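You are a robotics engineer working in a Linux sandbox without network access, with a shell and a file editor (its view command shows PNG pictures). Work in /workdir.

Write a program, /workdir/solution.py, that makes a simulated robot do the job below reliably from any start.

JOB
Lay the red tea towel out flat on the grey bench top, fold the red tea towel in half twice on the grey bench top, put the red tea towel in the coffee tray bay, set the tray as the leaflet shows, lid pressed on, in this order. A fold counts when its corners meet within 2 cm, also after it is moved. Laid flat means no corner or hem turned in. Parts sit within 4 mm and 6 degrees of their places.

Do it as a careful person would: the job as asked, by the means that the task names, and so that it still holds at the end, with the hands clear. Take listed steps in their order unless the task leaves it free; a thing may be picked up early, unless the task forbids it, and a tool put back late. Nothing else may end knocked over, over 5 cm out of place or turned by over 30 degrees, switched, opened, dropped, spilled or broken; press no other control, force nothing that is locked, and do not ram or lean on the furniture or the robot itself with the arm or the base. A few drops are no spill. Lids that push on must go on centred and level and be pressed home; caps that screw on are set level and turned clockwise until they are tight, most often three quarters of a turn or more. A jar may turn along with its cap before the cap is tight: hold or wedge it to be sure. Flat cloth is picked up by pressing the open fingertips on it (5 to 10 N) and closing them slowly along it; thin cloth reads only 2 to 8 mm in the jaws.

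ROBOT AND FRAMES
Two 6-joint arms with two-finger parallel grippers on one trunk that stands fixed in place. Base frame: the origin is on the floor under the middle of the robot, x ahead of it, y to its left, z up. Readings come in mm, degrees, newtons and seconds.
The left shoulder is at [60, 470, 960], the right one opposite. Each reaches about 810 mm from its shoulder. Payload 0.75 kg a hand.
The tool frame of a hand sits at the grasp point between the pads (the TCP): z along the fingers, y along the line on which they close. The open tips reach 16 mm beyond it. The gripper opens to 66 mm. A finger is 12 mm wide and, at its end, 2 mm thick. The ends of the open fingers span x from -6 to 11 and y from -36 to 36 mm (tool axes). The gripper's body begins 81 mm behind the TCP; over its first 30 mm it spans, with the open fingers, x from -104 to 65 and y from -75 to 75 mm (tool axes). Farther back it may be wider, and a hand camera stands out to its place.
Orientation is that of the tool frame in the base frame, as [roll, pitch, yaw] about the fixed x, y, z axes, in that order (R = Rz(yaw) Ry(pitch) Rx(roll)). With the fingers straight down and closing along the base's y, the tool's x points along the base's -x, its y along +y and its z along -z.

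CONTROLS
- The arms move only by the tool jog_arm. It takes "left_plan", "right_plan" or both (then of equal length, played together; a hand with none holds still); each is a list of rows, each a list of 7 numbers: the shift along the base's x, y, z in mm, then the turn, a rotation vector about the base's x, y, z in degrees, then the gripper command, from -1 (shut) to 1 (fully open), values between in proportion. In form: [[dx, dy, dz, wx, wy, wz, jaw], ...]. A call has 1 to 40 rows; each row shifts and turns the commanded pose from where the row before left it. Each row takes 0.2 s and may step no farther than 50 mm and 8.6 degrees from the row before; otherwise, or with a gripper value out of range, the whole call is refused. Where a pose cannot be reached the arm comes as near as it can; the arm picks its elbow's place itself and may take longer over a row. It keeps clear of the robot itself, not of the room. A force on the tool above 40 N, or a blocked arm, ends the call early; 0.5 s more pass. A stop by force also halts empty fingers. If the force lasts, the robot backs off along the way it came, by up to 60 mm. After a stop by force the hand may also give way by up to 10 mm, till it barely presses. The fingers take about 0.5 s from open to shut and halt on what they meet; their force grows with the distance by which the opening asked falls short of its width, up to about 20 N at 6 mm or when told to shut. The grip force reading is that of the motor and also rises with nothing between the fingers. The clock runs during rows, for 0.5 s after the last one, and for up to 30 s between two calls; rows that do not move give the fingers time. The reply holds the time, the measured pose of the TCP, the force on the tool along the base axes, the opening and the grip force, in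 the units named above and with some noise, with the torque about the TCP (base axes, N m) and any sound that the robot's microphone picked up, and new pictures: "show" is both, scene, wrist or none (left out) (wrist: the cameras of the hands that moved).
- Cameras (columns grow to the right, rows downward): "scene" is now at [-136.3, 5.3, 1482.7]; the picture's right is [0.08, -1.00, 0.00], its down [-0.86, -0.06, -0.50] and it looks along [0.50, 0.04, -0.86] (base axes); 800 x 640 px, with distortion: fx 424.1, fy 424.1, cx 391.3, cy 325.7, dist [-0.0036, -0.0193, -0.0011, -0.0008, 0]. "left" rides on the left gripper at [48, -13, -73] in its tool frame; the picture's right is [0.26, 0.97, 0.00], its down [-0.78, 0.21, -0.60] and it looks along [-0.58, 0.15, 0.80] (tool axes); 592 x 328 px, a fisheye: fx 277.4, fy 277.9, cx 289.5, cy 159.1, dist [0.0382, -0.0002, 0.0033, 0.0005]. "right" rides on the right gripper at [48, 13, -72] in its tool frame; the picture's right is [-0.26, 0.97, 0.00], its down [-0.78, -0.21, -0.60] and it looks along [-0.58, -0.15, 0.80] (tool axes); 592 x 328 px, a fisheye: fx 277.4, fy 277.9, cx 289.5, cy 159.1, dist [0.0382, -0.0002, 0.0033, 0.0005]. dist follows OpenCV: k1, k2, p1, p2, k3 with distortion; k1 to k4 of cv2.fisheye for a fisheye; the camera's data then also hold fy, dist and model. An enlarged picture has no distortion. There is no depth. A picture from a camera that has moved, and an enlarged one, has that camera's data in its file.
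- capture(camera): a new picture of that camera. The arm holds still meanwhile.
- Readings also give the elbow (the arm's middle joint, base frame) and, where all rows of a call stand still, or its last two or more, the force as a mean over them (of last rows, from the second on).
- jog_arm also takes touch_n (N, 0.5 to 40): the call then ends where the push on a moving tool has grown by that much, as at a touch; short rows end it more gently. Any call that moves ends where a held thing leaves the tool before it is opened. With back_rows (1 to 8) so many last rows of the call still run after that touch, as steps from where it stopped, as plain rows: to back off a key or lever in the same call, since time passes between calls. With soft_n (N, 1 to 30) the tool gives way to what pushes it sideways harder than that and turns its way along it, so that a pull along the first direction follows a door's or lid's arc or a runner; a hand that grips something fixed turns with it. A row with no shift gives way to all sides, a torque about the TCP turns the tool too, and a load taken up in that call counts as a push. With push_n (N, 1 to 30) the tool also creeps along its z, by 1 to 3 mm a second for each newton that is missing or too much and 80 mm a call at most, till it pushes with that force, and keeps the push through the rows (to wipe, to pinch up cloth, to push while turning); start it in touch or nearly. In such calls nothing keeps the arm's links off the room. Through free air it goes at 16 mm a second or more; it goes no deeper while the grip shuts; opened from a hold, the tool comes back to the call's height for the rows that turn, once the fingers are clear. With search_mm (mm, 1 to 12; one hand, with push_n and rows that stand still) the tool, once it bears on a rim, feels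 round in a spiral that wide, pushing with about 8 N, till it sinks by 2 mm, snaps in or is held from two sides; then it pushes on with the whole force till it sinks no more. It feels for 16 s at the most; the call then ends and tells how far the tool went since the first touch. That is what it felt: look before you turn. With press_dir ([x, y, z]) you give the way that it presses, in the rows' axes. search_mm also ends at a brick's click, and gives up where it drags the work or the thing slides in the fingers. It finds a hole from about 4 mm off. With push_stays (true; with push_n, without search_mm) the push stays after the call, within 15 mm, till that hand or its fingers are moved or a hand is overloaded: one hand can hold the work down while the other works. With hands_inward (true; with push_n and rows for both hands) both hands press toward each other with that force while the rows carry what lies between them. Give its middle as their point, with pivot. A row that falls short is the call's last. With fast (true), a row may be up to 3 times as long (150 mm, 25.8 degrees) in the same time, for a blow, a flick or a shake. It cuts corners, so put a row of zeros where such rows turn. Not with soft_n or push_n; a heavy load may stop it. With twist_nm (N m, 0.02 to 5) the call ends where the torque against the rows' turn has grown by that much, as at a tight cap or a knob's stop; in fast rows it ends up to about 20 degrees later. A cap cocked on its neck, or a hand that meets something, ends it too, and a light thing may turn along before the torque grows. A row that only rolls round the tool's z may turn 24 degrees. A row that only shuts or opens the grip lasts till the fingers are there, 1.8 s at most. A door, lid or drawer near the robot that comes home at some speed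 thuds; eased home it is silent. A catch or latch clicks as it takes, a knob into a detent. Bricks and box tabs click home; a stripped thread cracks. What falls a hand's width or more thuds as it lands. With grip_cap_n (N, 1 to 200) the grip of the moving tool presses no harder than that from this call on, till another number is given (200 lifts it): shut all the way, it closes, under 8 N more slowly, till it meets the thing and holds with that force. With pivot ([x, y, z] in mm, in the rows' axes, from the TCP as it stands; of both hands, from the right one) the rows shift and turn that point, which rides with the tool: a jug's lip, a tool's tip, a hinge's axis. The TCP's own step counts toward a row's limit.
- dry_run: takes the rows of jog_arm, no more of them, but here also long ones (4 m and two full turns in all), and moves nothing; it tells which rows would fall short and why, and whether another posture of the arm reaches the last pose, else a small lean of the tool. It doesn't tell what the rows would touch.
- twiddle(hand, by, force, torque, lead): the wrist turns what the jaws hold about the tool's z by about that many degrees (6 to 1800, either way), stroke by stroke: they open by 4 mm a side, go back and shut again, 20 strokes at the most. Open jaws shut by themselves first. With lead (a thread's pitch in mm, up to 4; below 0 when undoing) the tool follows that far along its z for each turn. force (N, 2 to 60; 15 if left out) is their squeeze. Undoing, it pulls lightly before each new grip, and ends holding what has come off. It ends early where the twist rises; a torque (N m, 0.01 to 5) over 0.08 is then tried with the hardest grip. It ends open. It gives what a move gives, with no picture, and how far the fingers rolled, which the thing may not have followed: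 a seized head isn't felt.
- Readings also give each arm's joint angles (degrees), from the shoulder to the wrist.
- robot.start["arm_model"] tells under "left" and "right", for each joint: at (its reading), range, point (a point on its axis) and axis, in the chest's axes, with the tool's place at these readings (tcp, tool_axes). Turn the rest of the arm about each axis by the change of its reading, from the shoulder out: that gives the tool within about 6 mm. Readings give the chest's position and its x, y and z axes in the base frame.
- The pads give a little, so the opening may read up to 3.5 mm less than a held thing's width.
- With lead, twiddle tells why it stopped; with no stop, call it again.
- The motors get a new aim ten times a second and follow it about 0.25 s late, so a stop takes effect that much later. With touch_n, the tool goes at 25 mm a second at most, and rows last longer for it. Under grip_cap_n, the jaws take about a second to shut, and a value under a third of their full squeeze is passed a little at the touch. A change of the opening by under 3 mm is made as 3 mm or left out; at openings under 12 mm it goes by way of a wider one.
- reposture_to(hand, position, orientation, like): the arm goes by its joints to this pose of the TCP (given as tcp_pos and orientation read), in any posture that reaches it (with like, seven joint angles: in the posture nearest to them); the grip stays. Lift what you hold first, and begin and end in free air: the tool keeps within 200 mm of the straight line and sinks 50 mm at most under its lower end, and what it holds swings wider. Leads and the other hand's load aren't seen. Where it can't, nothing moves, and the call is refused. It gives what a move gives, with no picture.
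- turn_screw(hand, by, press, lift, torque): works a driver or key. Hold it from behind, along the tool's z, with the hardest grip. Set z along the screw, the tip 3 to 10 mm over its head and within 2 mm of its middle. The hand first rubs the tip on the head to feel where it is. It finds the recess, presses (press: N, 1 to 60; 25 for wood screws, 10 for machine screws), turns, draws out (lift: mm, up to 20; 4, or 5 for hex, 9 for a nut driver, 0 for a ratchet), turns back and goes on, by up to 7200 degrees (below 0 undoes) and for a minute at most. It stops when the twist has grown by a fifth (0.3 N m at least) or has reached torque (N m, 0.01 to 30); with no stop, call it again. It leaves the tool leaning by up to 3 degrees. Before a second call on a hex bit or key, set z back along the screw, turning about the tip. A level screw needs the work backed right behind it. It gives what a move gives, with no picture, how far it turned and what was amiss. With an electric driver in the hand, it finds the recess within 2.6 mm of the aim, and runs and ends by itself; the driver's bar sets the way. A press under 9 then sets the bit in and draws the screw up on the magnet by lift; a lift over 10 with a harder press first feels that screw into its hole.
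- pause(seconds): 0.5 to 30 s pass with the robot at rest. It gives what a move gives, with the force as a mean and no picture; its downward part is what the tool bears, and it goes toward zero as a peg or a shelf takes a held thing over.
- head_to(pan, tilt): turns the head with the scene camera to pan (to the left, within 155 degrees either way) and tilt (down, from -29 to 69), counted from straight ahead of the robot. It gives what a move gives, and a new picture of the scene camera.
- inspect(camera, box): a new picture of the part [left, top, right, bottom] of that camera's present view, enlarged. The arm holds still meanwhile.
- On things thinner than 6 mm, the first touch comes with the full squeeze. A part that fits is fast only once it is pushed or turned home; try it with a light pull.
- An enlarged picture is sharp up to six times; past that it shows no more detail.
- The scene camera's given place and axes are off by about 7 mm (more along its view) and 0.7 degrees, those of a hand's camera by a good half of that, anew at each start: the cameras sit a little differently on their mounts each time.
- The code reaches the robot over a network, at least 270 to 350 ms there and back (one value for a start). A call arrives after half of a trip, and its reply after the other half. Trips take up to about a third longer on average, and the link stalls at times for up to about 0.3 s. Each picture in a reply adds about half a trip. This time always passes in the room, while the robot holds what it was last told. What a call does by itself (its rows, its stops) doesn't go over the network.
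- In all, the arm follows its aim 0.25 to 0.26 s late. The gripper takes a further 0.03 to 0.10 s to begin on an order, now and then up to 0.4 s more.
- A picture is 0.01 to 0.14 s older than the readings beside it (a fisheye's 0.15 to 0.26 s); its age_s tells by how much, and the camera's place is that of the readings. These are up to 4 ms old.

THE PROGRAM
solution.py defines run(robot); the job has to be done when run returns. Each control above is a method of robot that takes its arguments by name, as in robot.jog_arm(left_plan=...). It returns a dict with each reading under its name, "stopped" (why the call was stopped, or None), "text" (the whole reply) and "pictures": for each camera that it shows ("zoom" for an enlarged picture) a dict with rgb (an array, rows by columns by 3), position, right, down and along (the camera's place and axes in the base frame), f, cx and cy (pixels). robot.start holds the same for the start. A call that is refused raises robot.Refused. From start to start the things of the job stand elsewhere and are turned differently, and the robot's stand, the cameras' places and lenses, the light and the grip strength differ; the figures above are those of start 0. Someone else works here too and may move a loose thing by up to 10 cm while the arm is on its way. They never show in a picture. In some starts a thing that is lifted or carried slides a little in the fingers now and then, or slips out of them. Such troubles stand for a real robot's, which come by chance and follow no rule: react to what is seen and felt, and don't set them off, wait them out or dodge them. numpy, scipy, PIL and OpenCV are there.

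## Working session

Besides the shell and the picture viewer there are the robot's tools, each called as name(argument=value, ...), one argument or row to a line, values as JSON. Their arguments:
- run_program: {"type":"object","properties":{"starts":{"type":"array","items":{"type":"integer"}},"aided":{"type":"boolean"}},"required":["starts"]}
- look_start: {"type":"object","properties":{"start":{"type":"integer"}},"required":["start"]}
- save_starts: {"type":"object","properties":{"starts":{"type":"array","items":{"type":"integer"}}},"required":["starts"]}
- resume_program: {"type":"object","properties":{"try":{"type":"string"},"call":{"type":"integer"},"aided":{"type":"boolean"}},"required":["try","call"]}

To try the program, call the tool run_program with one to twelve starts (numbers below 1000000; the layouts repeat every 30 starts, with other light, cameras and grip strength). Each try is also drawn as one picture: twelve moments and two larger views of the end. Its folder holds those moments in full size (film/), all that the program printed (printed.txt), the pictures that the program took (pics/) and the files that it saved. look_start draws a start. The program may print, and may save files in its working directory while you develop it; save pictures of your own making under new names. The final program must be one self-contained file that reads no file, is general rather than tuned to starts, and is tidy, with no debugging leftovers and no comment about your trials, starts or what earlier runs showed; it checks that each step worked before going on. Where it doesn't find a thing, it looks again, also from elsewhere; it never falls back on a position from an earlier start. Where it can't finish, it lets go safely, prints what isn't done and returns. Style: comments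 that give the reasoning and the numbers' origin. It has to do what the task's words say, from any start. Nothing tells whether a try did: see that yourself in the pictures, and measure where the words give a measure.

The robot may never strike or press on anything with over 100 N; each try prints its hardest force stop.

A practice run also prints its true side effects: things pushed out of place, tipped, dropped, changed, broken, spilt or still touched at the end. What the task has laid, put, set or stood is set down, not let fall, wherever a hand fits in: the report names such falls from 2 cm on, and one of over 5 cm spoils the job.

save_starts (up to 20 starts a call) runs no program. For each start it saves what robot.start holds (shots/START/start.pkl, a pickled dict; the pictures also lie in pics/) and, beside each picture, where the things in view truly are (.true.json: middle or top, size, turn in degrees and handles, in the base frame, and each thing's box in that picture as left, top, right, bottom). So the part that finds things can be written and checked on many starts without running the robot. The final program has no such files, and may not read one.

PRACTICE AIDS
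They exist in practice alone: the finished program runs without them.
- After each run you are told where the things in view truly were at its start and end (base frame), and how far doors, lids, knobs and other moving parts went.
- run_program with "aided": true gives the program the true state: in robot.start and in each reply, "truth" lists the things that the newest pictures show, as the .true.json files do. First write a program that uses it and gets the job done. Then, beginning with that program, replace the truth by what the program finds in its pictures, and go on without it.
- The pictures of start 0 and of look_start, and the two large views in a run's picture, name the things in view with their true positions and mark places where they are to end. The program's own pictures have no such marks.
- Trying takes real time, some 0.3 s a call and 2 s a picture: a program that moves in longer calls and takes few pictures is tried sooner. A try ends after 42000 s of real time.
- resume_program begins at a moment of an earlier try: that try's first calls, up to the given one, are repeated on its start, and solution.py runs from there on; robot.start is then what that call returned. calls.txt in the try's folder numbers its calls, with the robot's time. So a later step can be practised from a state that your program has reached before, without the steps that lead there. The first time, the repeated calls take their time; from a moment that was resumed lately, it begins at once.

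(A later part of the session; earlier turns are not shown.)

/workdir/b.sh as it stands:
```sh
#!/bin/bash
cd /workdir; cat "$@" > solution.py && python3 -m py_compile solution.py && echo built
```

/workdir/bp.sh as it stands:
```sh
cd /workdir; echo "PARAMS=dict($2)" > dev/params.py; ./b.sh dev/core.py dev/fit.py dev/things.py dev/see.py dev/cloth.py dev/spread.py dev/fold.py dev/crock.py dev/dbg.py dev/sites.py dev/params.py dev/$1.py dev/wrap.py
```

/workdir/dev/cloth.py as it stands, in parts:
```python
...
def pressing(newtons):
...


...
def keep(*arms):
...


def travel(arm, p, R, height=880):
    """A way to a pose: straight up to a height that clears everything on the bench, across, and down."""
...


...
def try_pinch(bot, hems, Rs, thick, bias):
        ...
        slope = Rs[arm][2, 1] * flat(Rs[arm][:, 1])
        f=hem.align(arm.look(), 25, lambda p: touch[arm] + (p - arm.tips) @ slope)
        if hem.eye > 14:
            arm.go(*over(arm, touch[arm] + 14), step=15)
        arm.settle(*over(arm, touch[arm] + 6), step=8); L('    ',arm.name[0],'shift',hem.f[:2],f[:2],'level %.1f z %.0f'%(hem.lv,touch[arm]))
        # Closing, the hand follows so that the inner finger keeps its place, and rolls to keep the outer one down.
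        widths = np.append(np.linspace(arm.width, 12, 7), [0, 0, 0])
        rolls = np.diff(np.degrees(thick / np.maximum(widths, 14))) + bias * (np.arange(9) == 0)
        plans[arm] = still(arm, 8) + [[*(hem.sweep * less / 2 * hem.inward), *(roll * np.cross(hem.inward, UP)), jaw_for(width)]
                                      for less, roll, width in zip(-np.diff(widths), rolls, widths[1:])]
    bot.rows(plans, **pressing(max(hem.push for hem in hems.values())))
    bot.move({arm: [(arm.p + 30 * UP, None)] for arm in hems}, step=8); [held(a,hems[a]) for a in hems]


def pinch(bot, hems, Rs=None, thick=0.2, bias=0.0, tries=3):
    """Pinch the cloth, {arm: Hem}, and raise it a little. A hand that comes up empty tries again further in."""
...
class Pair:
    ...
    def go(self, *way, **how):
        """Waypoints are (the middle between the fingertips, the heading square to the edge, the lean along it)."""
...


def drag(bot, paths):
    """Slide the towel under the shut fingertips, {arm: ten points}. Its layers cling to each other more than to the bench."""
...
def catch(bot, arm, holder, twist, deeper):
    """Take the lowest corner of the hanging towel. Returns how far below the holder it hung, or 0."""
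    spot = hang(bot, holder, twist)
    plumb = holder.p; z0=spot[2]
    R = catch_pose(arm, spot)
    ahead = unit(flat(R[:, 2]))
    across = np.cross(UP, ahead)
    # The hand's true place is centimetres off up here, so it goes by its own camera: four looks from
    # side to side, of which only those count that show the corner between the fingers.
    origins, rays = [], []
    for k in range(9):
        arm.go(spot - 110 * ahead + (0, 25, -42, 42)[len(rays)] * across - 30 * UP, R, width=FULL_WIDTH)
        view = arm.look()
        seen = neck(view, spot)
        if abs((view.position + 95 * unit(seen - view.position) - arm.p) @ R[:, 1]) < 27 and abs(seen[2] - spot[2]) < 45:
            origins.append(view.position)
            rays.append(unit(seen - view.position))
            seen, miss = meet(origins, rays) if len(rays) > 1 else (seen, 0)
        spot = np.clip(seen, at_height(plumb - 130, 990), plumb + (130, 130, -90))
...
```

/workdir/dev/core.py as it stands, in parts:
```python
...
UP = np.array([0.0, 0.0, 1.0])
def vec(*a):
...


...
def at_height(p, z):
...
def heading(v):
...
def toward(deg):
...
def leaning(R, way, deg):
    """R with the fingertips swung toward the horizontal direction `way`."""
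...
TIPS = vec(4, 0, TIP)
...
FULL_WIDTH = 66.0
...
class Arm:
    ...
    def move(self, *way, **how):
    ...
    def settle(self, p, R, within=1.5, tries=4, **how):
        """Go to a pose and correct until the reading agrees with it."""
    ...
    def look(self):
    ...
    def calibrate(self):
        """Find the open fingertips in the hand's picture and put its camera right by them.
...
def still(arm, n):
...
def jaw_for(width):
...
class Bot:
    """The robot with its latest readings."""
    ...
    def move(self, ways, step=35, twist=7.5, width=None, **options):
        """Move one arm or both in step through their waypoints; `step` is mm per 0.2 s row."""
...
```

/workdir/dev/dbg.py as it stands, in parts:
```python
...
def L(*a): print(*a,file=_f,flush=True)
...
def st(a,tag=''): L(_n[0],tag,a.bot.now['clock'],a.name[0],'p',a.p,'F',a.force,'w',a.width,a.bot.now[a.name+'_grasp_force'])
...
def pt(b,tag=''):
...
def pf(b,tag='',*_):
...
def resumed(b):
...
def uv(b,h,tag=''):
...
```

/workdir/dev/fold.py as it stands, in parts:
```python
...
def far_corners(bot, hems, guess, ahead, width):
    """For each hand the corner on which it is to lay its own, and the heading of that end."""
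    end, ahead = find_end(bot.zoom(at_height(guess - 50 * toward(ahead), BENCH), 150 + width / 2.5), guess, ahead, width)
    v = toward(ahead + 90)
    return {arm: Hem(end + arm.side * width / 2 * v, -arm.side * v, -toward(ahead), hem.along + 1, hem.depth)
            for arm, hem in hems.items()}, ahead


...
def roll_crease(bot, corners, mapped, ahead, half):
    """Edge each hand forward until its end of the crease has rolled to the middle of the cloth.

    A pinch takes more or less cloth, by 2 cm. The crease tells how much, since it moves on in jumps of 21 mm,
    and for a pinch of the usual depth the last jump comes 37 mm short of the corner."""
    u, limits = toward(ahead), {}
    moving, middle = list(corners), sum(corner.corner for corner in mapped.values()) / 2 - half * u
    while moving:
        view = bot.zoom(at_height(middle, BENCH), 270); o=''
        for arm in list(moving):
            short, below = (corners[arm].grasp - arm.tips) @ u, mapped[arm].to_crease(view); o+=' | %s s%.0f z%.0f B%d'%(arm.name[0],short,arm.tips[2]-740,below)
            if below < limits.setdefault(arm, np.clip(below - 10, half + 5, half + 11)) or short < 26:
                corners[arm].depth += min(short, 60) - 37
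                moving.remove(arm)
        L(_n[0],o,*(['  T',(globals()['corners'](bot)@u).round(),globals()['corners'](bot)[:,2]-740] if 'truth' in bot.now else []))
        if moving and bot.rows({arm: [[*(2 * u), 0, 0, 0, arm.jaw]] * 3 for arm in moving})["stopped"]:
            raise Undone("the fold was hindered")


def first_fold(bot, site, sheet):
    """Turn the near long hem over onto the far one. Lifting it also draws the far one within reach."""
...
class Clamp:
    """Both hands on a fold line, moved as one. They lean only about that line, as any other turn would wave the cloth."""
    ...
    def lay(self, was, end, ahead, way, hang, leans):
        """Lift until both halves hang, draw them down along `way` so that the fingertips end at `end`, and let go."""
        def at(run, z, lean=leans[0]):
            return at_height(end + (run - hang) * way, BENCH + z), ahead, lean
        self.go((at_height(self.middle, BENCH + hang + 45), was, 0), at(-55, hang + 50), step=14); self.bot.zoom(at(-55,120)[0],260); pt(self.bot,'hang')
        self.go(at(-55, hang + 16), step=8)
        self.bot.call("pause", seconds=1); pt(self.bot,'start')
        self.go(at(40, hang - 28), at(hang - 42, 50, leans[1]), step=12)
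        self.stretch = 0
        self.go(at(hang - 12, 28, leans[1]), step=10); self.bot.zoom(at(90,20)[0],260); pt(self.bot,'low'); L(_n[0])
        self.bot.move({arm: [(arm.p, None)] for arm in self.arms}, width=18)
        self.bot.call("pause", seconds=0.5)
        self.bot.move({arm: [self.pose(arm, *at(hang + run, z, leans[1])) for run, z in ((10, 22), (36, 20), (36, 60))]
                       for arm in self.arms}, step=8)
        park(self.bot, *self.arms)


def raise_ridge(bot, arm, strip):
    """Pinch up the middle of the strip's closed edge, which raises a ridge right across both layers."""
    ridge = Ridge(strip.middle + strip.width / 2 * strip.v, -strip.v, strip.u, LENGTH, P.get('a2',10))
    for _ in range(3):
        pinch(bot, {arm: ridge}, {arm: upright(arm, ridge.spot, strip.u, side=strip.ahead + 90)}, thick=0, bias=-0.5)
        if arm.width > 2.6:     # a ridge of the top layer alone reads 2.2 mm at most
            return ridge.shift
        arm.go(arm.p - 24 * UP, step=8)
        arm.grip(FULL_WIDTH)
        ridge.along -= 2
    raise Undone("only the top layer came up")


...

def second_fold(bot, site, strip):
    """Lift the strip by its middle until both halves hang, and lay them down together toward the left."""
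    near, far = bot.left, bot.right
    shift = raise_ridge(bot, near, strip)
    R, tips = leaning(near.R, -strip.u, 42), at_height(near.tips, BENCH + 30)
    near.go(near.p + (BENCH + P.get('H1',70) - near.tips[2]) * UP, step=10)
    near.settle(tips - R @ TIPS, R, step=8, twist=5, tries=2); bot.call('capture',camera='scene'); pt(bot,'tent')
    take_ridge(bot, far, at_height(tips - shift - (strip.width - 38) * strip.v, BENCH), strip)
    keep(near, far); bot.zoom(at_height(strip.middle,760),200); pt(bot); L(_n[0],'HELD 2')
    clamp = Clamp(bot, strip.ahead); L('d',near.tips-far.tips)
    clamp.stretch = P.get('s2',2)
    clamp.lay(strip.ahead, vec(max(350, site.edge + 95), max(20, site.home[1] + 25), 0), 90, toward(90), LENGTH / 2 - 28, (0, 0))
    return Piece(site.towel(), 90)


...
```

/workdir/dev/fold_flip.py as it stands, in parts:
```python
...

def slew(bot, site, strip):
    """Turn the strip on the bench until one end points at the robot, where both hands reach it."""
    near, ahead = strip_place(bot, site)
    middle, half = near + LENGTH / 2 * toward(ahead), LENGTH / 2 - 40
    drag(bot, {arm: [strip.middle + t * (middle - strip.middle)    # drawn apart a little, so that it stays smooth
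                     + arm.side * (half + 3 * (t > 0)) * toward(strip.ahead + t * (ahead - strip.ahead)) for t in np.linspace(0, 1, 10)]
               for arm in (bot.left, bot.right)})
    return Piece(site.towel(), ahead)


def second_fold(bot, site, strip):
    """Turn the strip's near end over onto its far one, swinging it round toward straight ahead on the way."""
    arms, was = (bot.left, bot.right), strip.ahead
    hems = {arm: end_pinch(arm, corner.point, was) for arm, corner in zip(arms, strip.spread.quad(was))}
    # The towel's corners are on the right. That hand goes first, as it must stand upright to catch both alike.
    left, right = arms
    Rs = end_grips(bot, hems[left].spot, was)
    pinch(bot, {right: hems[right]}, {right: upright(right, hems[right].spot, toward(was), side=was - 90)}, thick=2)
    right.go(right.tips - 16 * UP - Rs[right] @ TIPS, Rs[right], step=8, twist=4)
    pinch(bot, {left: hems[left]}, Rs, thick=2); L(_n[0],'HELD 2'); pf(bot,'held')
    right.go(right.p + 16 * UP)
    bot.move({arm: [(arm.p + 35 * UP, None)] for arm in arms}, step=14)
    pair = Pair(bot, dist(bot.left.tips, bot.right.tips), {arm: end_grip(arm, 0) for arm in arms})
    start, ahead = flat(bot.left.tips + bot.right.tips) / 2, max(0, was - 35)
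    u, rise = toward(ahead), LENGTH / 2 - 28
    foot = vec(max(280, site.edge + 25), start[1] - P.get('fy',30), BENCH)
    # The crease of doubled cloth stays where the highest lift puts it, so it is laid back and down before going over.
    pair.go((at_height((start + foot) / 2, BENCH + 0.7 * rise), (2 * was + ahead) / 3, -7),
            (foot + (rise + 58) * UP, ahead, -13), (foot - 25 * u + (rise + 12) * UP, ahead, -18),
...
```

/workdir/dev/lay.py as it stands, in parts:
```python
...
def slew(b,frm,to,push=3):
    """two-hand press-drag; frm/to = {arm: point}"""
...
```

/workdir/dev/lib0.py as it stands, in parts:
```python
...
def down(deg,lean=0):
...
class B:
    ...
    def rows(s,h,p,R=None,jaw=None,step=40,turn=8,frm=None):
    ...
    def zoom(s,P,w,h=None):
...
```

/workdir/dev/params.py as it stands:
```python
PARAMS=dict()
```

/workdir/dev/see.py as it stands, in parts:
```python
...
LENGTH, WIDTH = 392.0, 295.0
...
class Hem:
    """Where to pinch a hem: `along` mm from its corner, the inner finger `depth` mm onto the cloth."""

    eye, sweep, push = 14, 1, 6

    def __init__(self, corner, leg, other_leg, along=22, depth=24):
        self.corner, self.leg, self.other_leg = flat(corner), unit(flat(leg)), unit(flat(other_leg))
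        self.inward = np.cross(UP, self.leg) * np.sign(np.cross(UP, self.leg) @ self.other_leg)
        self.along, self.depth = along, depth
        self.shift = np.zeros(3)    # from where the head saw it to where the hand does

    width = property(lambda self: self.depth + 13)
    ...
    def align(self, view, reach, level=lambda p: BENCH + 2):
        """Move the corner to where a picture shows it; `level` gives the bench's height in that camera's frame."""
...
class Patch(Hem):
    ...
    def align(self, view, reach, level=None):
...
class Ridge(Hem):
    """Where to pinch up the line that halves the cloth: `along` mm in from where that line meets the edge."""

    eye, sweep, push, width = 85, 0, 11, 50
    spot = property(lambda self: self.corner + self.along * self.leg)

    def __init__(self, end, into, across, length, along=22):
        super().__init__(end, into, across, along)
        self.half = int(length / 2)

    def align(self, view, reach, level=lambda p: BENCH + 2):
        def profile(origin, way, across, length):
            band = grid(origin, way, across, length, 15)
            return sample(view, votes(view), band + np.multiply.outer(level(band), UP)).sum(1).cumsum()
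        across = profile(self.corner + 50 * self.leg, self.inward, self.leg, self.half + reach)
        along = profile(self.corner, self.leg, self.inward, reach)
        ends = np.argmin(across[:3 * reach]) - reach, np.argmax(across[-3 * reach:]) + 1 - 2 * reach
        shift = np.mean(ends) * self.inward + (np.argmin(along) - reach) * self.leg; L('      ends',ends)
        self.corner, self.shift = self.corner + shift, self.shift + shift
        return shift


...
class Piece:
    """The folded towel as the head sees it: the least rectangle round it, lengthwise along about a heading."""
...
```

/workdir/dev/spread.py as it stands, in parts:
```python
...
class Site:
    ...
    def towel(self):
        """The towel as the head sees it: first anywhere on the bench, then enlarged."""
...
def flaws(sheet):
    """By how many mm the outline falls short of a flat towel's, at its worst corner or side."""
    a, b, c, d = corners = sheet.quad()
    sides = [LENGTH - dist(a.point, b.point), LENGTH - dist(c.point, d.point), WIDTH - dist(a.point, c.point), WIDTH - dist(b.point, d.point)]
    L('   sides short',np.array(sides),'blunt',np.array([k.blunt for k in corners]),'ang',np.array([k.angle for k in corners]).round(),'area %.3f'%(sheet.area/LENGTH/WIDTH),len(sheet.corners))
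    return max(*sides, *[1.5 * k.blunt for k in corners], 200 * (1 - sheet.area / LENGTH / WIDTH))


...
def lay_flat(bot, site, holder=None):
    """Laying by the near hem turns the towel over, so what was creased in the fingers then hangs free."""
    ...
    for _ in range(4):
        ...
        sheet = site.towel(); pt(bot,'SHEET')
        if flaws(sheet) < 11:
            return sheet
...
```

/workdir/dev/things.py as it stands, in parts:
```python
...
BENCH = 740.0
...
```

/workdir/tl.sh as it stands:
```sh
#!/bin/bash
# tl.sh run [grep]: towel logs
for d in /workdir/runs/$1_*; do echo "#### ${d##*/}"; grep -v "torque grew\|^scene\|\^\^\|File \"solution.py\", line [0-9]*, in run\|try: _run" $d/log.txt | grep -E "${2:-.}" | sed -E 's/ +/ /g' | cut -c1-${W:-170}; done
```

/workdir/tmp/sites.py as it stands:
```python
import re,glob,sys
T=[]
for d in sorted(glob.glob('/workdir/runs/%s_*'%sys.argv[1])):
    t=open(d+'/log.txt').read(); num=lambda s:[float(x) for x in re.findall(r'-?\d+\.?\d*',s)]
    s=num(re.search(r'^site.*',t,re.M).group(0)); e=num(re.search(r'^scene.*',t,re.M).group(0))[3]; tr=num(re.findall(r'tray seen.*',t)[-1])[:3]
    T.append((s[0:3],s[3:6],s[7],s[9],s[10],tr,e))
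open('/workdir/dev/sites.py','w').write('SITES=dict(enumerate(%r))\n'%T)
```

```bash
cd /workdir; cp dev/fold.py dev/fold_tent.py; python3 tmp/sites.py 151; python3 - <<'E'
s=open('dev/fold.py').read()
a=s.index('def raise_ridge'); b=s.index('# -----',s.index('def second_fold'))
s=s[:a]+'''def slew(bot, site, strip):
    """Turn the strip on the bench until both hands can stand side by side on the line that halves it."""
    middle, ahead, half = vec(max(385, site.edge + 160), max(-30, site.home[1] - 25), 0), 30, LENGTH / 2 - 40
    drag(bot, {arm: [strip.middle + t * (middle - strip.middle)    # drawn apart a little, so that it stays smooth
                     + arm.side * (half + 3 * (t > 0)) * toward(strip.ahead + t * (ahead - strip.ahead)) for t in np.linspace(0, 1, 10)]
               for arm in (bot.left, bot.right)})
    return Piece(site.towel(), ahead)


def take_fold_line(bot, strip):
    """Pinch up a ridge across the strip's middle, with a hand at the closed edge and one at the open edge."""
    ridges = {arm: Ridge(strip.middle + arm.side * strip.width / 2 * strip.v, -arm.side * strip.v, strip.u, LENGTH, along)
              for arm, along in ((bot.left, P.get('a1',10)), (bot.right, P.get('a2',22)))}
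    ridges[bot.right].late = P.get('late',2)
    Rs = {arm: leaning(down(heading(ridge.leg)), ridge.leg, P.get('lean',14)) for arm, ridge in ridges.items()}
    pinch(bot, ridges, Rs, thick=0, bias=-0.5, tries=1)


def second_fold(bot, site, strip):
    """Lift the strip by its middle until both halves hang, and lay them down together."""
    take_fold_line(bot, strip); bot.zoom(at_height(strip.middle,760),200); pt(bot); L(_n[0],'HELD 2')
    clamp = Clamp(bot, strip.ahead); L('d',bot.left.tips-bot.right.tips)
    clamp.stretch = P.get('s2',2)
    clamp.lay(strip.ahead, vec(450, max(0, site.home[1] + 20), 0), 45, toward(45), LENGTH / 2 - 28, (0, 0))
    return Piece(site.towel(), 45)


'''+s[b:]
s=s.replace("corners[arm].depth += min(short, 60) - 37","corners[arm].depth += short - 37 if short < 54 else 0")
s=s.replace("hem.along + 1, hem.depth)","hem.along - 2, hem.depth)")
open('dev/fold.py','w').write(s)
s=open('dev/see.py').read()
s=s.replace("eye, sweep, push = 14, 1, 6","eye, sweep, push, late = 14, 1, 6, 0")
open('dev/see.py','w').write(s)
s=open('dev/cloth.py').read()
s=s.replace("""        plans[arm] = still(arm, 8) + [[""","""        plans[arm] = still(arm, 8 + hem.late) + [[""")
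s=s.replace("""    bot.rows(plans, **pressing(max""","""    bot.rows({arm: rows + rows[-1:] * (max(map(len, plans.values())) - len(rows)) for arm, rows in plans.items()},
             **pressing(max""")
s=s.replace("    origins, rays = [], []\n","    origins, rays = [], []; miss=0\n")
open('dev/cloth.py','w').write(s)
s=open('dev/spread.py').read()
s=s.replace("return max(*sides, *[1.5 * k.blunt for k in corners], 200 * (1 - sheet.area / LENGTH / WIDTH))","return max(*sides, *[1.25 * k.blunt for k in corners], 350 * (1 - sheet.area / LENGTH / WIDTH))").replace("flaws(sheet) < 11","flaws(sheet) < 15")
open('dev/spread.py','w').write(s)
E
cat > dev/e2.py <<'E'
def run(robot):
    P.update(PARAMS)
    bot=Bot(robot); site=resumed(bot); sheet=site.towel()
    if sheet.area>80000:
        strip=first_fold(bot,site,sheet); pf(bot,'FOLD1')
    else: strip=Piece(sheet,60)
    if strip.ahead>60: strip=slew(bot,site,strip); pf(bot,'SLEWED')
    packet=second_fold(bot,site,strip); uv(bot,packet.ahead,'FOLD2')
E
./bp.sh e2 ""
```

```text
built
```

resume_program(
  try="runs/151_start32",
  call=232,
  aided=true,
)

```text
start 32: the program ran to its end; ended at 550 s after 54 calls; force stops 0; side effects: none; picture: runs/152_start32/film.png
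truly, at the start (base frame, mm): red tea towel middle [332.0, 327.0, 761.0], its own corners [[353.0, 397.0, 743.0], [428.0, 305.0, 763.0], [341.0, 194.0, 741.0], [248.0, 415.0, 741.0]], 26% lying open; grey bench top top [575.0, 10.0, 740.0], turned -90.0 degrees; coffee tray bay top [395.0, -17.0, 745.0], turned -90.0 degrees; espresso cup middle [280.0, -345.0, 777.0], turned -94.0 degrees; espresso cup middle [364.0, -351.0, 777.0], turned -94.0 degrees; espresso cup middle [275.0, -429.0, 777.0], turned -94.0 degrees; espresso cup middle [345.0, -438.0, 777.0], turned 4.0 degrees; sugar pot middle [448.0, -356.0, 779.0], turned -94.0 degrees; milk flask middle [535.0, -395.0, 786.0], turned 73.0 degrees; sugar pot lid middle [455.0, -427.0, 762.0], turned 178.0 degrees; coffee tray middle [395.0, -100.0, 755.0], turned -90.0 degrees; crockery board middle [397.0, -395.0, 744.0], turned -94.0 degrees; leaflet middle [705.0, -180.0, 873.0], turned -90.0 degrees
truly, at the end (base frame, mm): red tea towel middle [388.0, -7.0, 758.0], its own corners [[393.0, -11.0, 741.0], [306.0, -63.0, 742.0], [407.0, -89.0, 742.0], [408.0, -85.0, 741.0]], 22% lying open; grey bench top top [575.0, 10.0, 740.0], turned -90.0 degrees; coffee tray bay top [396.0, 535.0, 745.0], turned -91.0 degrees; espresso cup middle [280.0, -345.0, 777.0], turned -94.0 degrees; espresso cup middle [364.0, -351.0, 777.0], turned -94.0 degrees; espresso cup middle [275.0, -429.0, 777.0], turned -94.0 degrees; espresso cup middle [345.0, -438.0, 777.0], turned 4.0 degrees; sugar pot middle [448.0, -356.0, 779.0], turned -94.0 degrees; milk flask middle [535.0, -395.0, 786.0], turned 73.0 degrees; sugar pot lid middle [455.0, -427.0, 762.0], turned 178.0 degrees; leaflet middle [705.0, -180.0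, 873.0], turned -90.0 degrees; coffee tray middle [394.0, 452.0, 755.0], turned -91.0 degrees; crockery board middle [397.0, -395.0, 744.0], turned -94.0 degrees
```

```bash
cd /workdir; ./tl.sh 152 | sed 's/np.int64//g'; python3 tmp/lz.py 4 152:z:1,2,3,4,5 152:l:-1 152:r:-2,-1
```

```text
#### 152_start32
 piece [423.9 1.3] 86 396 x 150 fill 0.975
 piece [378.8 -26.6] 34 396 x 149 fill 0.947
13 SLEWED t=474 581,16,1 260,-209,1 255,-205,3 576,11,1 top 12 open 0.52 GAP 7.0 7.0
 ends ((-32), (-9))
 ends ((3), (-9))
 21 left hand out of reach, approached as far as the arm can: row 6 (row 6: joint 6 at its end (1 is at the shoulder); short by 0.0 mm and 1.0 d
 22 left hand out of reach, approached as far as the arm can: row 6 (row 6: joint 6 at its end (1 is at the shoulder); short by 11.0 mm and 1.0 
 ends ((28), (-19))
 l shift [ -9.2 -23.1] [4.8 0.9] level -5.7 z 749
 ends ((-2), (-8))
 r shift [ 3.7 -10.8] [-3.6 -3.6] level 1.2 z 741
 HOLD l d24 w 2.0 f 32
 HOLD r d24 w 2.3 f 32
41 t=525 566,29,1 297,-203,1 291,-200,3 559,18,1 top 35 open 0.46
41 HELD 2
d [-68.3 84.1 11.3]
 42 left hand out of reach, approached as far as the arm can: row 17 (row 17: joint 6 at its end (1 is at the shoulder); short by 9.0 mm and 2.0
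43 hang t=531 391,-25,1 319,-57,1 383,-104,32 396,-96,31 top 230 open 0.11
 44 left hand out of reach, approached as far as the arm can: row 1 (row 1: joint 6 at its end (1 is at the shoulder); short by 6.0 mm and 1.0 d
45 start t=534 391,-26,1 319,-57,1 382,-105,31 394,-98,30 top 230 open 0.11
 46 left hand out of reach, approached as far as the arm can: row 1 (row 1: joint 6 at its end (1 is at the shoulder); short by 7.0 mm and 2.0 d
48 low t=540 393,-11,1 305,-63,2 407,-89,2 408,-85,1 top 62 open 0.21
48
 52 right hand out of reach, approached as far as the arm can: row 2 (row 2: the arm is stretched; short by 4.0 mm and 0.0 degrees)
 piece [401. -10.4] 28 199 x 163 fill 0.800
54 FOLD2 UV (0 0 1) (-101 -4 2) (-25 -75 2) (-22 -72 1) top 59 MAX 104
```

View /workdir/tmp/m.png

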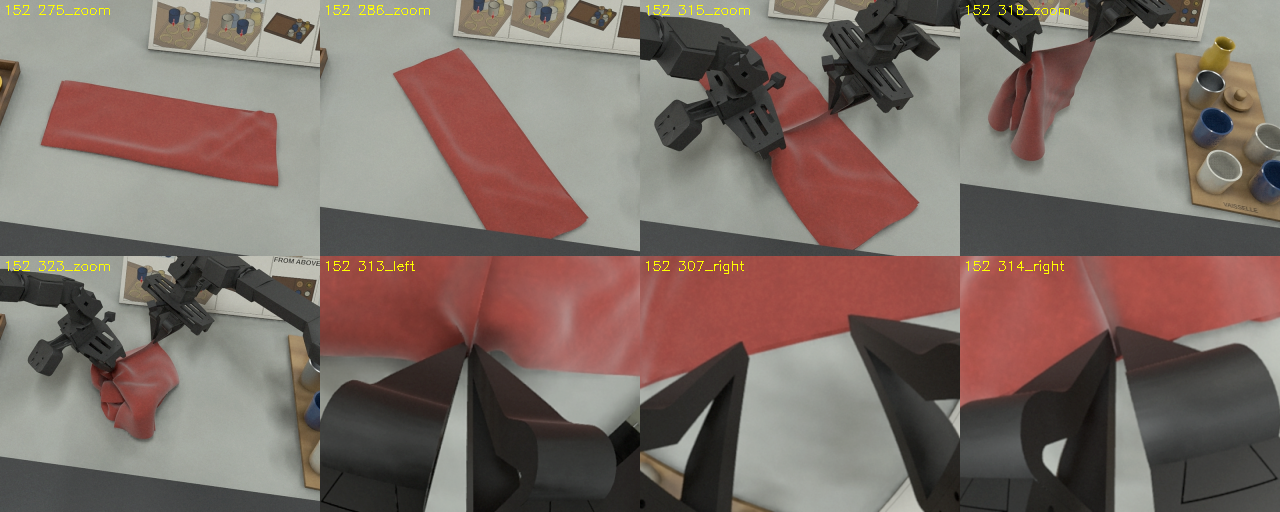

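```bash
cd /workdir; python3 - <<'E'
s=open('dev/fold.py').read()
s=s.replace("leaning(down(heading(ridge.leg)), ridge.leg, P.get('lean',14))","leaning(down(strip.ahead + 90), ridge.leg, P.get('lean',20))")
open('dev/fold.py','w').write(s)
E
./bp.sh e2 ""; nproc; which gcc cc clang; python3 -c "import mujoco" 
```

```text
built
2which: no gcc in (/usr/local/sbin:/usr/local/bin:/usr/sbin:/usr/bin:/sbin:/bin)
which: no cc in (/usr/local/sbin:/usr/local/bin:/usr/sbin:/usr/bin:/sbin:/bin)
which: no clang in (/usr/local/sbin:/usr/local/bin:/usr/sbin:/usr/bin:/sbin:/bin)
```

resume_program(
  try="runs/152_start32",
  call=245,
  aided=true,
)

```text
start 32: the program ran to its end; ended at 569 s after 46 calls; force stops 0; side effects: none; picture: runs/153_start32/film.png
truly, at the start (base frame, mm): red tea towel middle [332.0, 327.0, 761.0], its own corners [[353.0, 397.0, 743.0], [428.0, 305.0, 763.0], [341.0, 194.0, 741.0], [248.0, 415.0, 741.0]], 26% lying open; grey bench top top [575.0, 10.0, 740.0], turned -90.0 degrees; coffee tray bay top [395.0, -17.0, 745.0], turned -90.0 degrees; espresso cup middle [280.0, -345.0, 777.0], turned -94.0 degrees; espresso cup middle [364.0, -351.0, 777.0], turned -94.0 degrees; espresso cup middle [275.0, -429.0, 777.0], turned -94.0 degrees; espresso cup middle [345.0, -438.0, 777.0], turned 4.0 degrees; sugar pot middle [448.0, -356.0, 779.0], turned -94.0 degrees; milk flask middle [535.0, -395.0, 786.0], turned 73.0 degrees; sugar pot lid middle [455.0, -427.0, 762.0], turned 178.0 degrees; coffee tray middle [395.0, -100.0, 755.0], turned -90.0 degrees; crockery board middle [397.0, -395.0, 744.0], turned -94.0 degrees; leaflet middle [705.0, -180.0, 873.0], turned -90.0 degrees
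truly, at the end (base frame, mm): red tea towel middle [356.0, -45.0, 751.0], its own corners [[268.0, -53.0, 743.0], [319.0, -71.0, 741.0], [393.0, -185.0, 741.0], [380.0, -168.0, 741.0]], 34% lying open; grey bench top top [575.0, 10.0, 740.0], turned -90.0 degrees; coffee tray bay top [396.0, 535.0, 745.0], turned -91.0 degrees; espresso cup middle [280.0, -345.0, 777.0], turned -94.0 degrees; espresso cup middle [364.0, -351.0, 777.0], turned -94.0 degrees; espresso cup middle [275.0, -429.0, 777.0], turned -94.0 degrees; espresso cup middle [345.0, -438.0, 777.0], turned 4.0 degrees; sugar pot middle [448.0, -356.0, 779.0], turned -94.0 degrees; milk flask middle [535.0, -395.0, 786.0], turned 73.0 degrees; sugar pot lid middle [455.0, -427.0, 762.0], turned 178.0 degrees; coffee tray middle [394.0, 452.0, 755.0], turned -91.0 degrees; crockery board middle [397.0, -395.0, 744.0], turned -94.0 degrees
```

```bash
cd /workdir; ./tl.sh 153 | sed 's/np.int64//g'; python3 tmp/lz.py 4 153:z:-4,-3,-2,-1 153:l:-2,-1 153:r:-2,-1
```

```text
#### 153_start32
 piece [378.8 -26.5] 34 396 x 149 fill 0.946
 ends ((-32), (-8))
 ends ((0), (-11))
 ends ((6), (6))
 l shift [ -8.2 -23.6] [3.9 5. ] level -0.4 z 748
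 ends ((2), (-7))
 r shift [ 2.2 -13. ] [-1.5 -2.2] level 1.0 z 741
 HOLD l d24 w 2.0 f 32
 HOLD r d24 w 2.7 f 7
33 t=536 570,26,1 282,-199,1 276,-197,3 560,6,1 top 30 open 0.47
33 HELD 2
d [-63.9 94.9 20.3]
35 hang t=544 262,-88,1 299,-96,1 336,-201,36 341,-193,35 top 235 open 0.12
37 start t=548 261,-85,1 305,-91,1 337,-210,2 342,-200,1 top 194 open 0.12
40 low t=556 268,-53,3 319,-71,1 376,-182,2 380,-168,1 top 47 open 0.31
40
 piece [368.9 -23.3] 48 206 x 238 fill 0.781
46 FOLD2 UV (-20 50 3) (0 0 1) (-36 -131 1) (-32 -110 1) top 46 MAX 182
```

View /workdir/tmp/m.png

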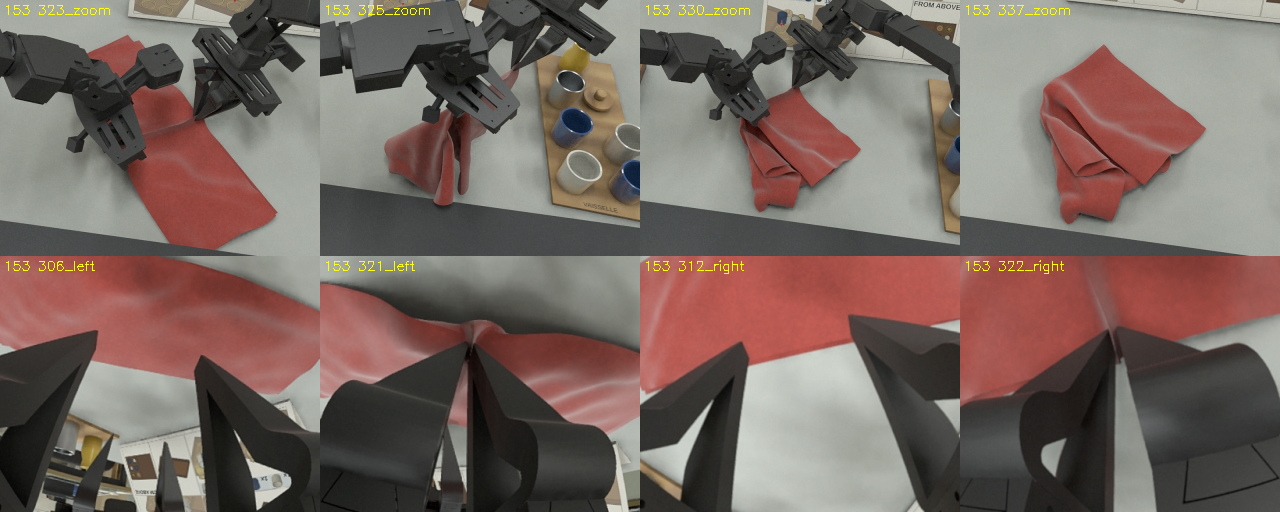

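```bash
cd /workdir; python3 - <<'E'
s=open('dev/fold.py').read()
s=s.replace("P.get('a1',10)","P.get('a1',5)")
s=s.replace("ridges[bot.right].late = P.get('late',2)","ridges[bot.right].late = True")
s=s.replace("ridge.leg, P.get('lean',20))","ridge.leg, 20 - 8 * arm.side)")
open('dev/fold.py','w').write(s)
s=open('dev/cloth.py').read()
s=s.replace("still(arm, 8 + hem.late)","still(arm, 8)")
a=s.index("    bot.rows({arm: rows + rows[-1:]"); b=s.index("    bot.move({arm: [(arm.p + 30 * UP")
s=s[:a]+'''    for late in sorted({hem.late for hem in hems.values()}):
        bot.rows({arm: rows for arm, rows in plans.items() if hems[arm].late == late}, **pressing(max(hem.push for hem in hems.values())))
        if P.get('v'): bot.zoom(bot.right.tips,170); pt(bot,'closed'); [(a.look(),st(a)) for a in hems]
'''+s[b:]
open('dev/cloth.py','w').write(s)
E
./bp.sh e2 "v=1"; grep -hE "hang|start t|low|FOLD2" runs/14[567]_*/log.txt
```

```text
built
33 hang t=483 520,3,54 520,-17,58 530,-23,81 523,3,59 top 246 open 0.07
41 low t=499 516,-56,4 497,-71,14 438,-98,2 519,-3,16 top 146 open 0.13
47 FOLD2 UV (43 51 12) (26 51 25) (0 0 1) (46 107 11) top 62 MAX 117
32 hang t=485 469,29,1 470,-20,19 483,-18,38 472,23,5 top 221 open 0.08
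35 start t=493 425,-181,1 427,-234,1 439,-229,14 423,-177,2 top 186 open 0.08
39 low t=500 431,-161,1 442,-144,21 452,-132,16 411,-111,1 top 53 open 0.24
45 FOLD2 UV (0 0 1) (17 -10 21) (29 -21 15) (50 20 1) top 26 MAX 54
34 hang t=487 478,-12,37 457,-20,40 452,-18,46 479,1,41 top 244 open 0.07
37 start t=495 458,-193,1 444,-216,1 441,-225,1 453,-192,2 top 192 open 0.07
41 low t=503 466,-149,2 448,-156,5 444,-158,5 455,-145,1 top 55 open 0.24
47 FOLD2 UV (-4 -11 2) (-11 7 5) (-12 10 6) (0 0 1) top 18 MAX 23
```

resume_program(
  try="runs/152_start32",
  call=245,
  aided=true,
)

```text
start 32: the program ran to its end; ended at 583 s after 51 calls; force stops 0; side effects: none; picture: runs/154_start32/film.png
truly, at the start (base frame, mm): red tea towel middle [332.0, 327.0, 761.0], its own corners [[353.0, 397.0, 743.0], [428.0, 305.0, 763.0], [341.0, 194.0, 741.0], [248.0, 415.0, 741.0]], 26% lying open; grey bench top top [575.0, 10.0, 740.0], turned -90.0 degrees; coffee tray bay top [395.0, -17.0, 745.0], turned -90.0 degrees; espresso cup middle [280.0, -345.0, 777.0], turned -94.0 degrees; espresso cup middle [364.0, -351.0, 777.0], turned -94.0 degrees; espresso cup middle [275.0, -429.0, 777.0], turned -94.0 degrees; espresso cup middle [345.0, -438.0, 777.0], turned 4.0 degrees; sugar pot middle [448.0, -356.0, 779.0], turned -94.0 degrees; milk flask middle [535.0, -395.0, 786.0], turned 73.0 degrees; sugar pot lid middle [455.0, -427.0, 762.0], turned 178.0 degrees; coffee tray middle [395.0, -100.0, 755.0], turned -90.0 degrees; crockery board middle [397.0, -395.0, 744.0], turned -94.0 degrees; leaflet middle [705.0, -180.0, 873.0], turned -90.0 degrees
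truly, at the end (base frame, mm): red tea towel middle [371.0, -43.0, 749.0], its own corners [[294.0, -49.0, 741.0], [315.0, -120.0, 741.0], [353.0, -157.0, 742.0], [383.0, -167.0, 744.0]], 30% lying open; grey bench top top [575.0, 10.0, 740.0], turned -90.0 degrees; coffee tray bay top [396.0, 535.0, 745.0], turned -91.0 degrees; espresso cup middle [280.0, -345.0, 777.0], turned -94.0 degrees; espresso cup middle [364.0, -351.0, 777.0], turned -94.0 degrees; espresso cup middle [275.0, -429.0, 777.0], turned -94.0 degrees; espresso cup middle [345.0, -438.0, 777.0], turned 4.0 degrees; sugar pot middle [448.0, -356.0, 779.0], turned -94.0 degrees; milk flask middle [535.0, -395.0, 786.0], turned 73.0 degrees; sugar pot lid middle [455.0, -427.0, 762.0], turned 178.0 degrees; coffee tray middle [394.0, 452.0, 755.0], turned -91.0 degrees; crockery board middle [397.0, -395.0, 744.0], turned -94.0 degrees
```

```bash
cd /workdir; ./tl.sh 154 | sed 's/np.int64//g'; python3 tmp/lz.py 4 154:z:-6,-4,-3,-1 154:l:-3,-1 154:r:-3,-1
```

```text
#### 154_start32
 piece [378.7 -26.5] 34 396 x 149 fill 0.946
 ends ((-32), (-9))
 ends ((-1), (-16))
 ends ((4), (8))
 l shift [ -9.2 -23.1] [3.9 5. ] level -0.2 z 746
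 ends ((3), (-9))
 r shift [ -0.9 -13.9] [-2.5 -1.7] level 0.6 z 739
28 closed t=530 568,34,1 258,-193,1 254,-188,3 564,28,2 top 24 open 0.48
29 529.5 l p [337.1 2.3 762.4] F [-0.4 -1. 12.7] w 4.3 10.9
30 529.5 r p [412.7 -94. 757.5] F [-3.1 -2.4 1.5] w 49.9 0.1
32 closed t=542 568,35,1 295,-199,1 291,-197,3 562,24,1 top 23 open 0.46
33 541.5 l p [337.2 2.4 762.4] F [-1. 0.5 11.9] w 4.3 11.1
34 541.5 r p [418. -88. 748.5] F [-2.7 -3. 14. ] w 2.7 11.0
 HOLD l d24 w 4.3 f 11
 HOLD r d24 w 2.7 f 11
38 t=545 565,31,1 279,-194,1 275,-191,3 557,18,1 top 31 open 0.46
38 HELD 2
d [-69.3 93.9 4.7]
40 hang t=552 282,-73,1 304,-143,7 325,-203,43 362,-201,45 top 239 open 0.09
42 start t=557 278,-65,1 297,-146,1 320,-200,7 356,-194,6 top 201 open 0.10
45 low t=564 294,-49,1 315,-131,1 354,-166,1 383,-168,4 top 47 open 0.28
45
 piece [384.3 -29.2] 43 209 x 186 fill 0.856
51 FOLD2 UV (0 0 1) (-33 -66 1) (-31 -119 2) (-15 -147 4) top 35 MAX 148
```

View /workdir/tmp/m.png

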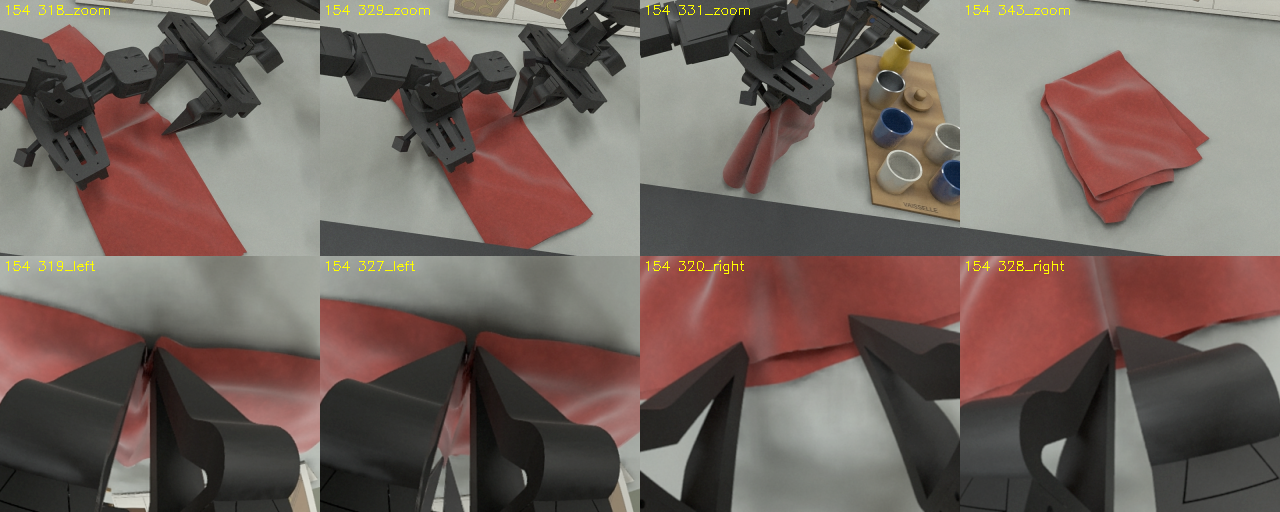

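```bash
cd /workdir
python3 - <<'E'
s=open('dev/cloth.py').read()
a=s.index("    for late in sorted("); b=s.index("    bot.move({arm: [(arm.p + 30 * UP")
s=s[:a]+'''    bot.rows(plans, **pressing(max(hem.push for hem in hems.values())))
'''+s[b:]
s=s.replace("bot.move({arm: [(arm.p + 30 * UP, None)] for arm in hems}, step=8)","bot.move({arm: [(arm.p + hem.rise * UP, None)] for arm, hem in hems.items()}, step=8)")
open('dev/cloth.py','w').write(s)
s=open('dev/see.py').read()
s=s.replace("eye, sweep, push, late = 14, 1, 6, 0","eye, sweep, push, rise = 14, 1, 6, 30").replace("eye, sweep, push, width = 85, 0, 11, 50","eye, sweep, push, rise, width = 85, 0, 11, 16, 50")
open('dev/see.py','w').write(s)
s=open('dev/fold.py').read()
a=s.index('def take_fold_line'); b=s.index('def second_fold')
s=s[:a]+'''def take_fold_line(bot, strip):
    """Pinch up the middle of the closed edge and tow it aside: the halves swing back and rise in a ridge for the other hand."""
    left, right = bot.left, bot.right
    ridges = {arm: Ridge(strip.middle + arm.side * strip.width / 2 * strip.v, -arm.side * strip.v, strip.u, LENGTH, along)
              for arm, along in ((left, P.get('a1',5)), (right, P.get('a2',22)))}
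    Rs = {arm: leaning(down(strip.ahead + 90), ridge.leg, 20 - 8 * arm.side) for arm, ridge in ridges.items()}
    pinch(bot, {left: ridges[left]}, Rs, thick=0, bias=-0.5, tries=1)
    R, ridge, tow = Rs[right], ridges[right], P.get('tow',40) * strip.v
    def over(height):
        return at_height(ridge.spot, BENCH + height) - R @ TIPS, R
    right.move(*travel(right, *over(85)), width=FULL_WIDTH)
    right.calibrate()
    ridge.align(right.look(), 32); st(left)
    for k in range(2):
        left.go(left.p + tow/2, step=5); bot.zoom(at_height(strip.middle,760),200); right.look(); pt(bot,'tow'); st(left)
    ridge.corner = ridge.corner + tow
    right.go(*over(85))
    right.settle(*over(P.get('h2',18)), step=10, tries=2); right.look(); L(_n[0],'ASTRIDE')
    right.rows([[0, 0, 0, 0, 0, 0, jaw_for(width)] for width in (58, 50, 42, 34, 26, 19, 12, 0, 0, 0)]); st(right); right.look()
    keep(left, right)


'''+s[b:]
s=s.replace("pt(self.bot,'hang')","pt(self.bot,'hang'); [st(a) for a in self.arms]")
open('dev/fold.py','w').write(s)
E
./bp.sh e2 "v=1"
```

```text
built
```

resume_program(
  try="runs/152_start32",
  call=245,
  aided=true,
)

```text
start 32: the program ran to its end; ended at 564 s after 46 calls; force stops 0; side effects: none; picture: runs/155_start32/film.png
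truly, at the start (base frame, mm): red tea towel middle [332.0, 327.0, 761.0], its own corners [[353.0, 397.0, 743.0], [428.0, 305.0, 763.0], [341.0, 194.0, 741.0], [248.0, 415.0, 741.0]], 26% lying open; grey bench top top [575.0, 10.0, 740.0], turned -90.0 degrees; coffee tray bay top [395.0, -17.0, 745.0], turned -90.0 degrees; espresso cup middle [280.0, -345.0, 777.0], turned -94.0 degrees; espresso cup middle [364.0, -351.0, 777.0], turned -94.0 degrees; espresso cup middle [275.0, -429.0, 777.0], turned -94.0 degrees; espresso cup middle [345.0, -438.0, 777.0], turned 4.0 degrees; sugar pot middle [448.0, -356.0, 779.0], turned -94.0 degrees; milk flask middle [535.0, -395.0, 786.0], turned 73.0 degrees; sugar pot lid middle [455.0, -427.0, 762.0], turned 178.0 degrees; coffee tray middle [395.0, -100.0, 755.0], turned -90.0 degrees; crockery board middle [397.0, -395.0, 744.0], turned -94.0 degrees; leaflet middle [705.0, -180.0, 873.0], turned -90.0 degrees
truly, at the end (base frame, mm): red tea towel middle [376.0, -50.0, 748.0], its own corners [[340.0, -60.0, 741.0], [280.0, -126.0, 741.0], [372.0, -165.0, 742.0], [409.0, -175.0, 745.0]], 31% lying open; grey bench top top [575.0, 10.0, 740.0], turned -90.0 degrees; coffee tray bay top [396.0, 535.0, 745.0], turned -91.0 degrees; espresso cup middle [280.0, -345.0, 777.0], turned -94.0 degrees; espresso cup middle [364.0, -351.0, 777.0], turned -94.0 degrees; espresso cup middle [275.0, -429.0, 777.0], turned -94.0 degrees; espresso cup middle [345.0, -438.0, 777.0], turned 4.0 degrees; sugar pot middle [448.0, -356.0, 779.0], turned -94.0 degrees; milk flask middle [535.0, -395.0, 786.0], turned 73.0 degrees; sugar pot lid middle [455.0, -427.0, 762.0], turned 178.0 degrees; coffee tray middle [394.0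, 452.0, 755.0], turned -91.0 degrees; crockery board middle [397.0, -395.0, 744.0], turned -94.0 degrees
```

```bash
cd /workdir; ./tl.sh 155 | sed 's/np.int64//g'; python3 tmp/lz.py 4 155:z:-6,-5,-3,-1 155:r:-4,-3,-2,-1
```

```text
#### 155_start32
 piece [378.7 -26.5] 34 396 x 149 fill 0.946
 ends ((-32), (-11))
 ends ((0), (5))
 l shift [-10. -23.6] [1.5 2.2] level -0.2 z 746
 HOLD l d24 w 8.6 f 27
 ends ((8), (-30))
20 515.1 l p [329.6 4.3 762.6] F [ 2.6 -3.6 1.2] w 8.6 27.3
23 tow t=518 555,27,1 265,-181,1 261,-177,3 548,21,2 top 36 open 0.47
23 518.0 l p [319.5 21.2 762.2] F [ 4. -5.7 2.3] w 8.6 26.5
26 tow t=521 543,33,1 265,-167,1 260,-163,3 537,27,2 top 38 open 0.46
26 520.9 l p [309.3 37.8 762.1] F [ 3.6 -5.2 1.4] w 8.6 27.1
30 ASTRIDE
31 530.9 r p [390.1 -57.7 770.7] F [-2.3 -1.7 1.2] w 2.0 31.6
33 t=531 543,34,1 265,-167,1 260,-163,3 536,28,2 top 39 open 0.46
33 HELD 2
d [-75.7 87.1 -12.7]
35 hang t=539 319,-91,1 305,-152,1 349,-214,48 369,-222,49 top 242 open 0.10
35 538.6 l p [ 247.4 -116.4 962.9] F [-3.6 10.7 -1.9] w 3.1 31.2
35 538.6 r p [ 348.7 -204.4 974. ] F [ 5. 3.5 -0.5] w 2.0 32.0
37 start t=543 319,-91,1 303,-154,1 342,-220,18 359,-225,17 top 211 open 0.10
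40 low t=550 340,-61,1 279,-131,1 373,-175,1 410,-175,5 top 57 open 0.29
40
 piece [383.1 -41.8] 52 224 x 197 fill 0.779
46 FOLD2 UV (0 0 1) (-89 7 1) (-63 -90 2) (-48 -125 5) top 36 MAX 138
```

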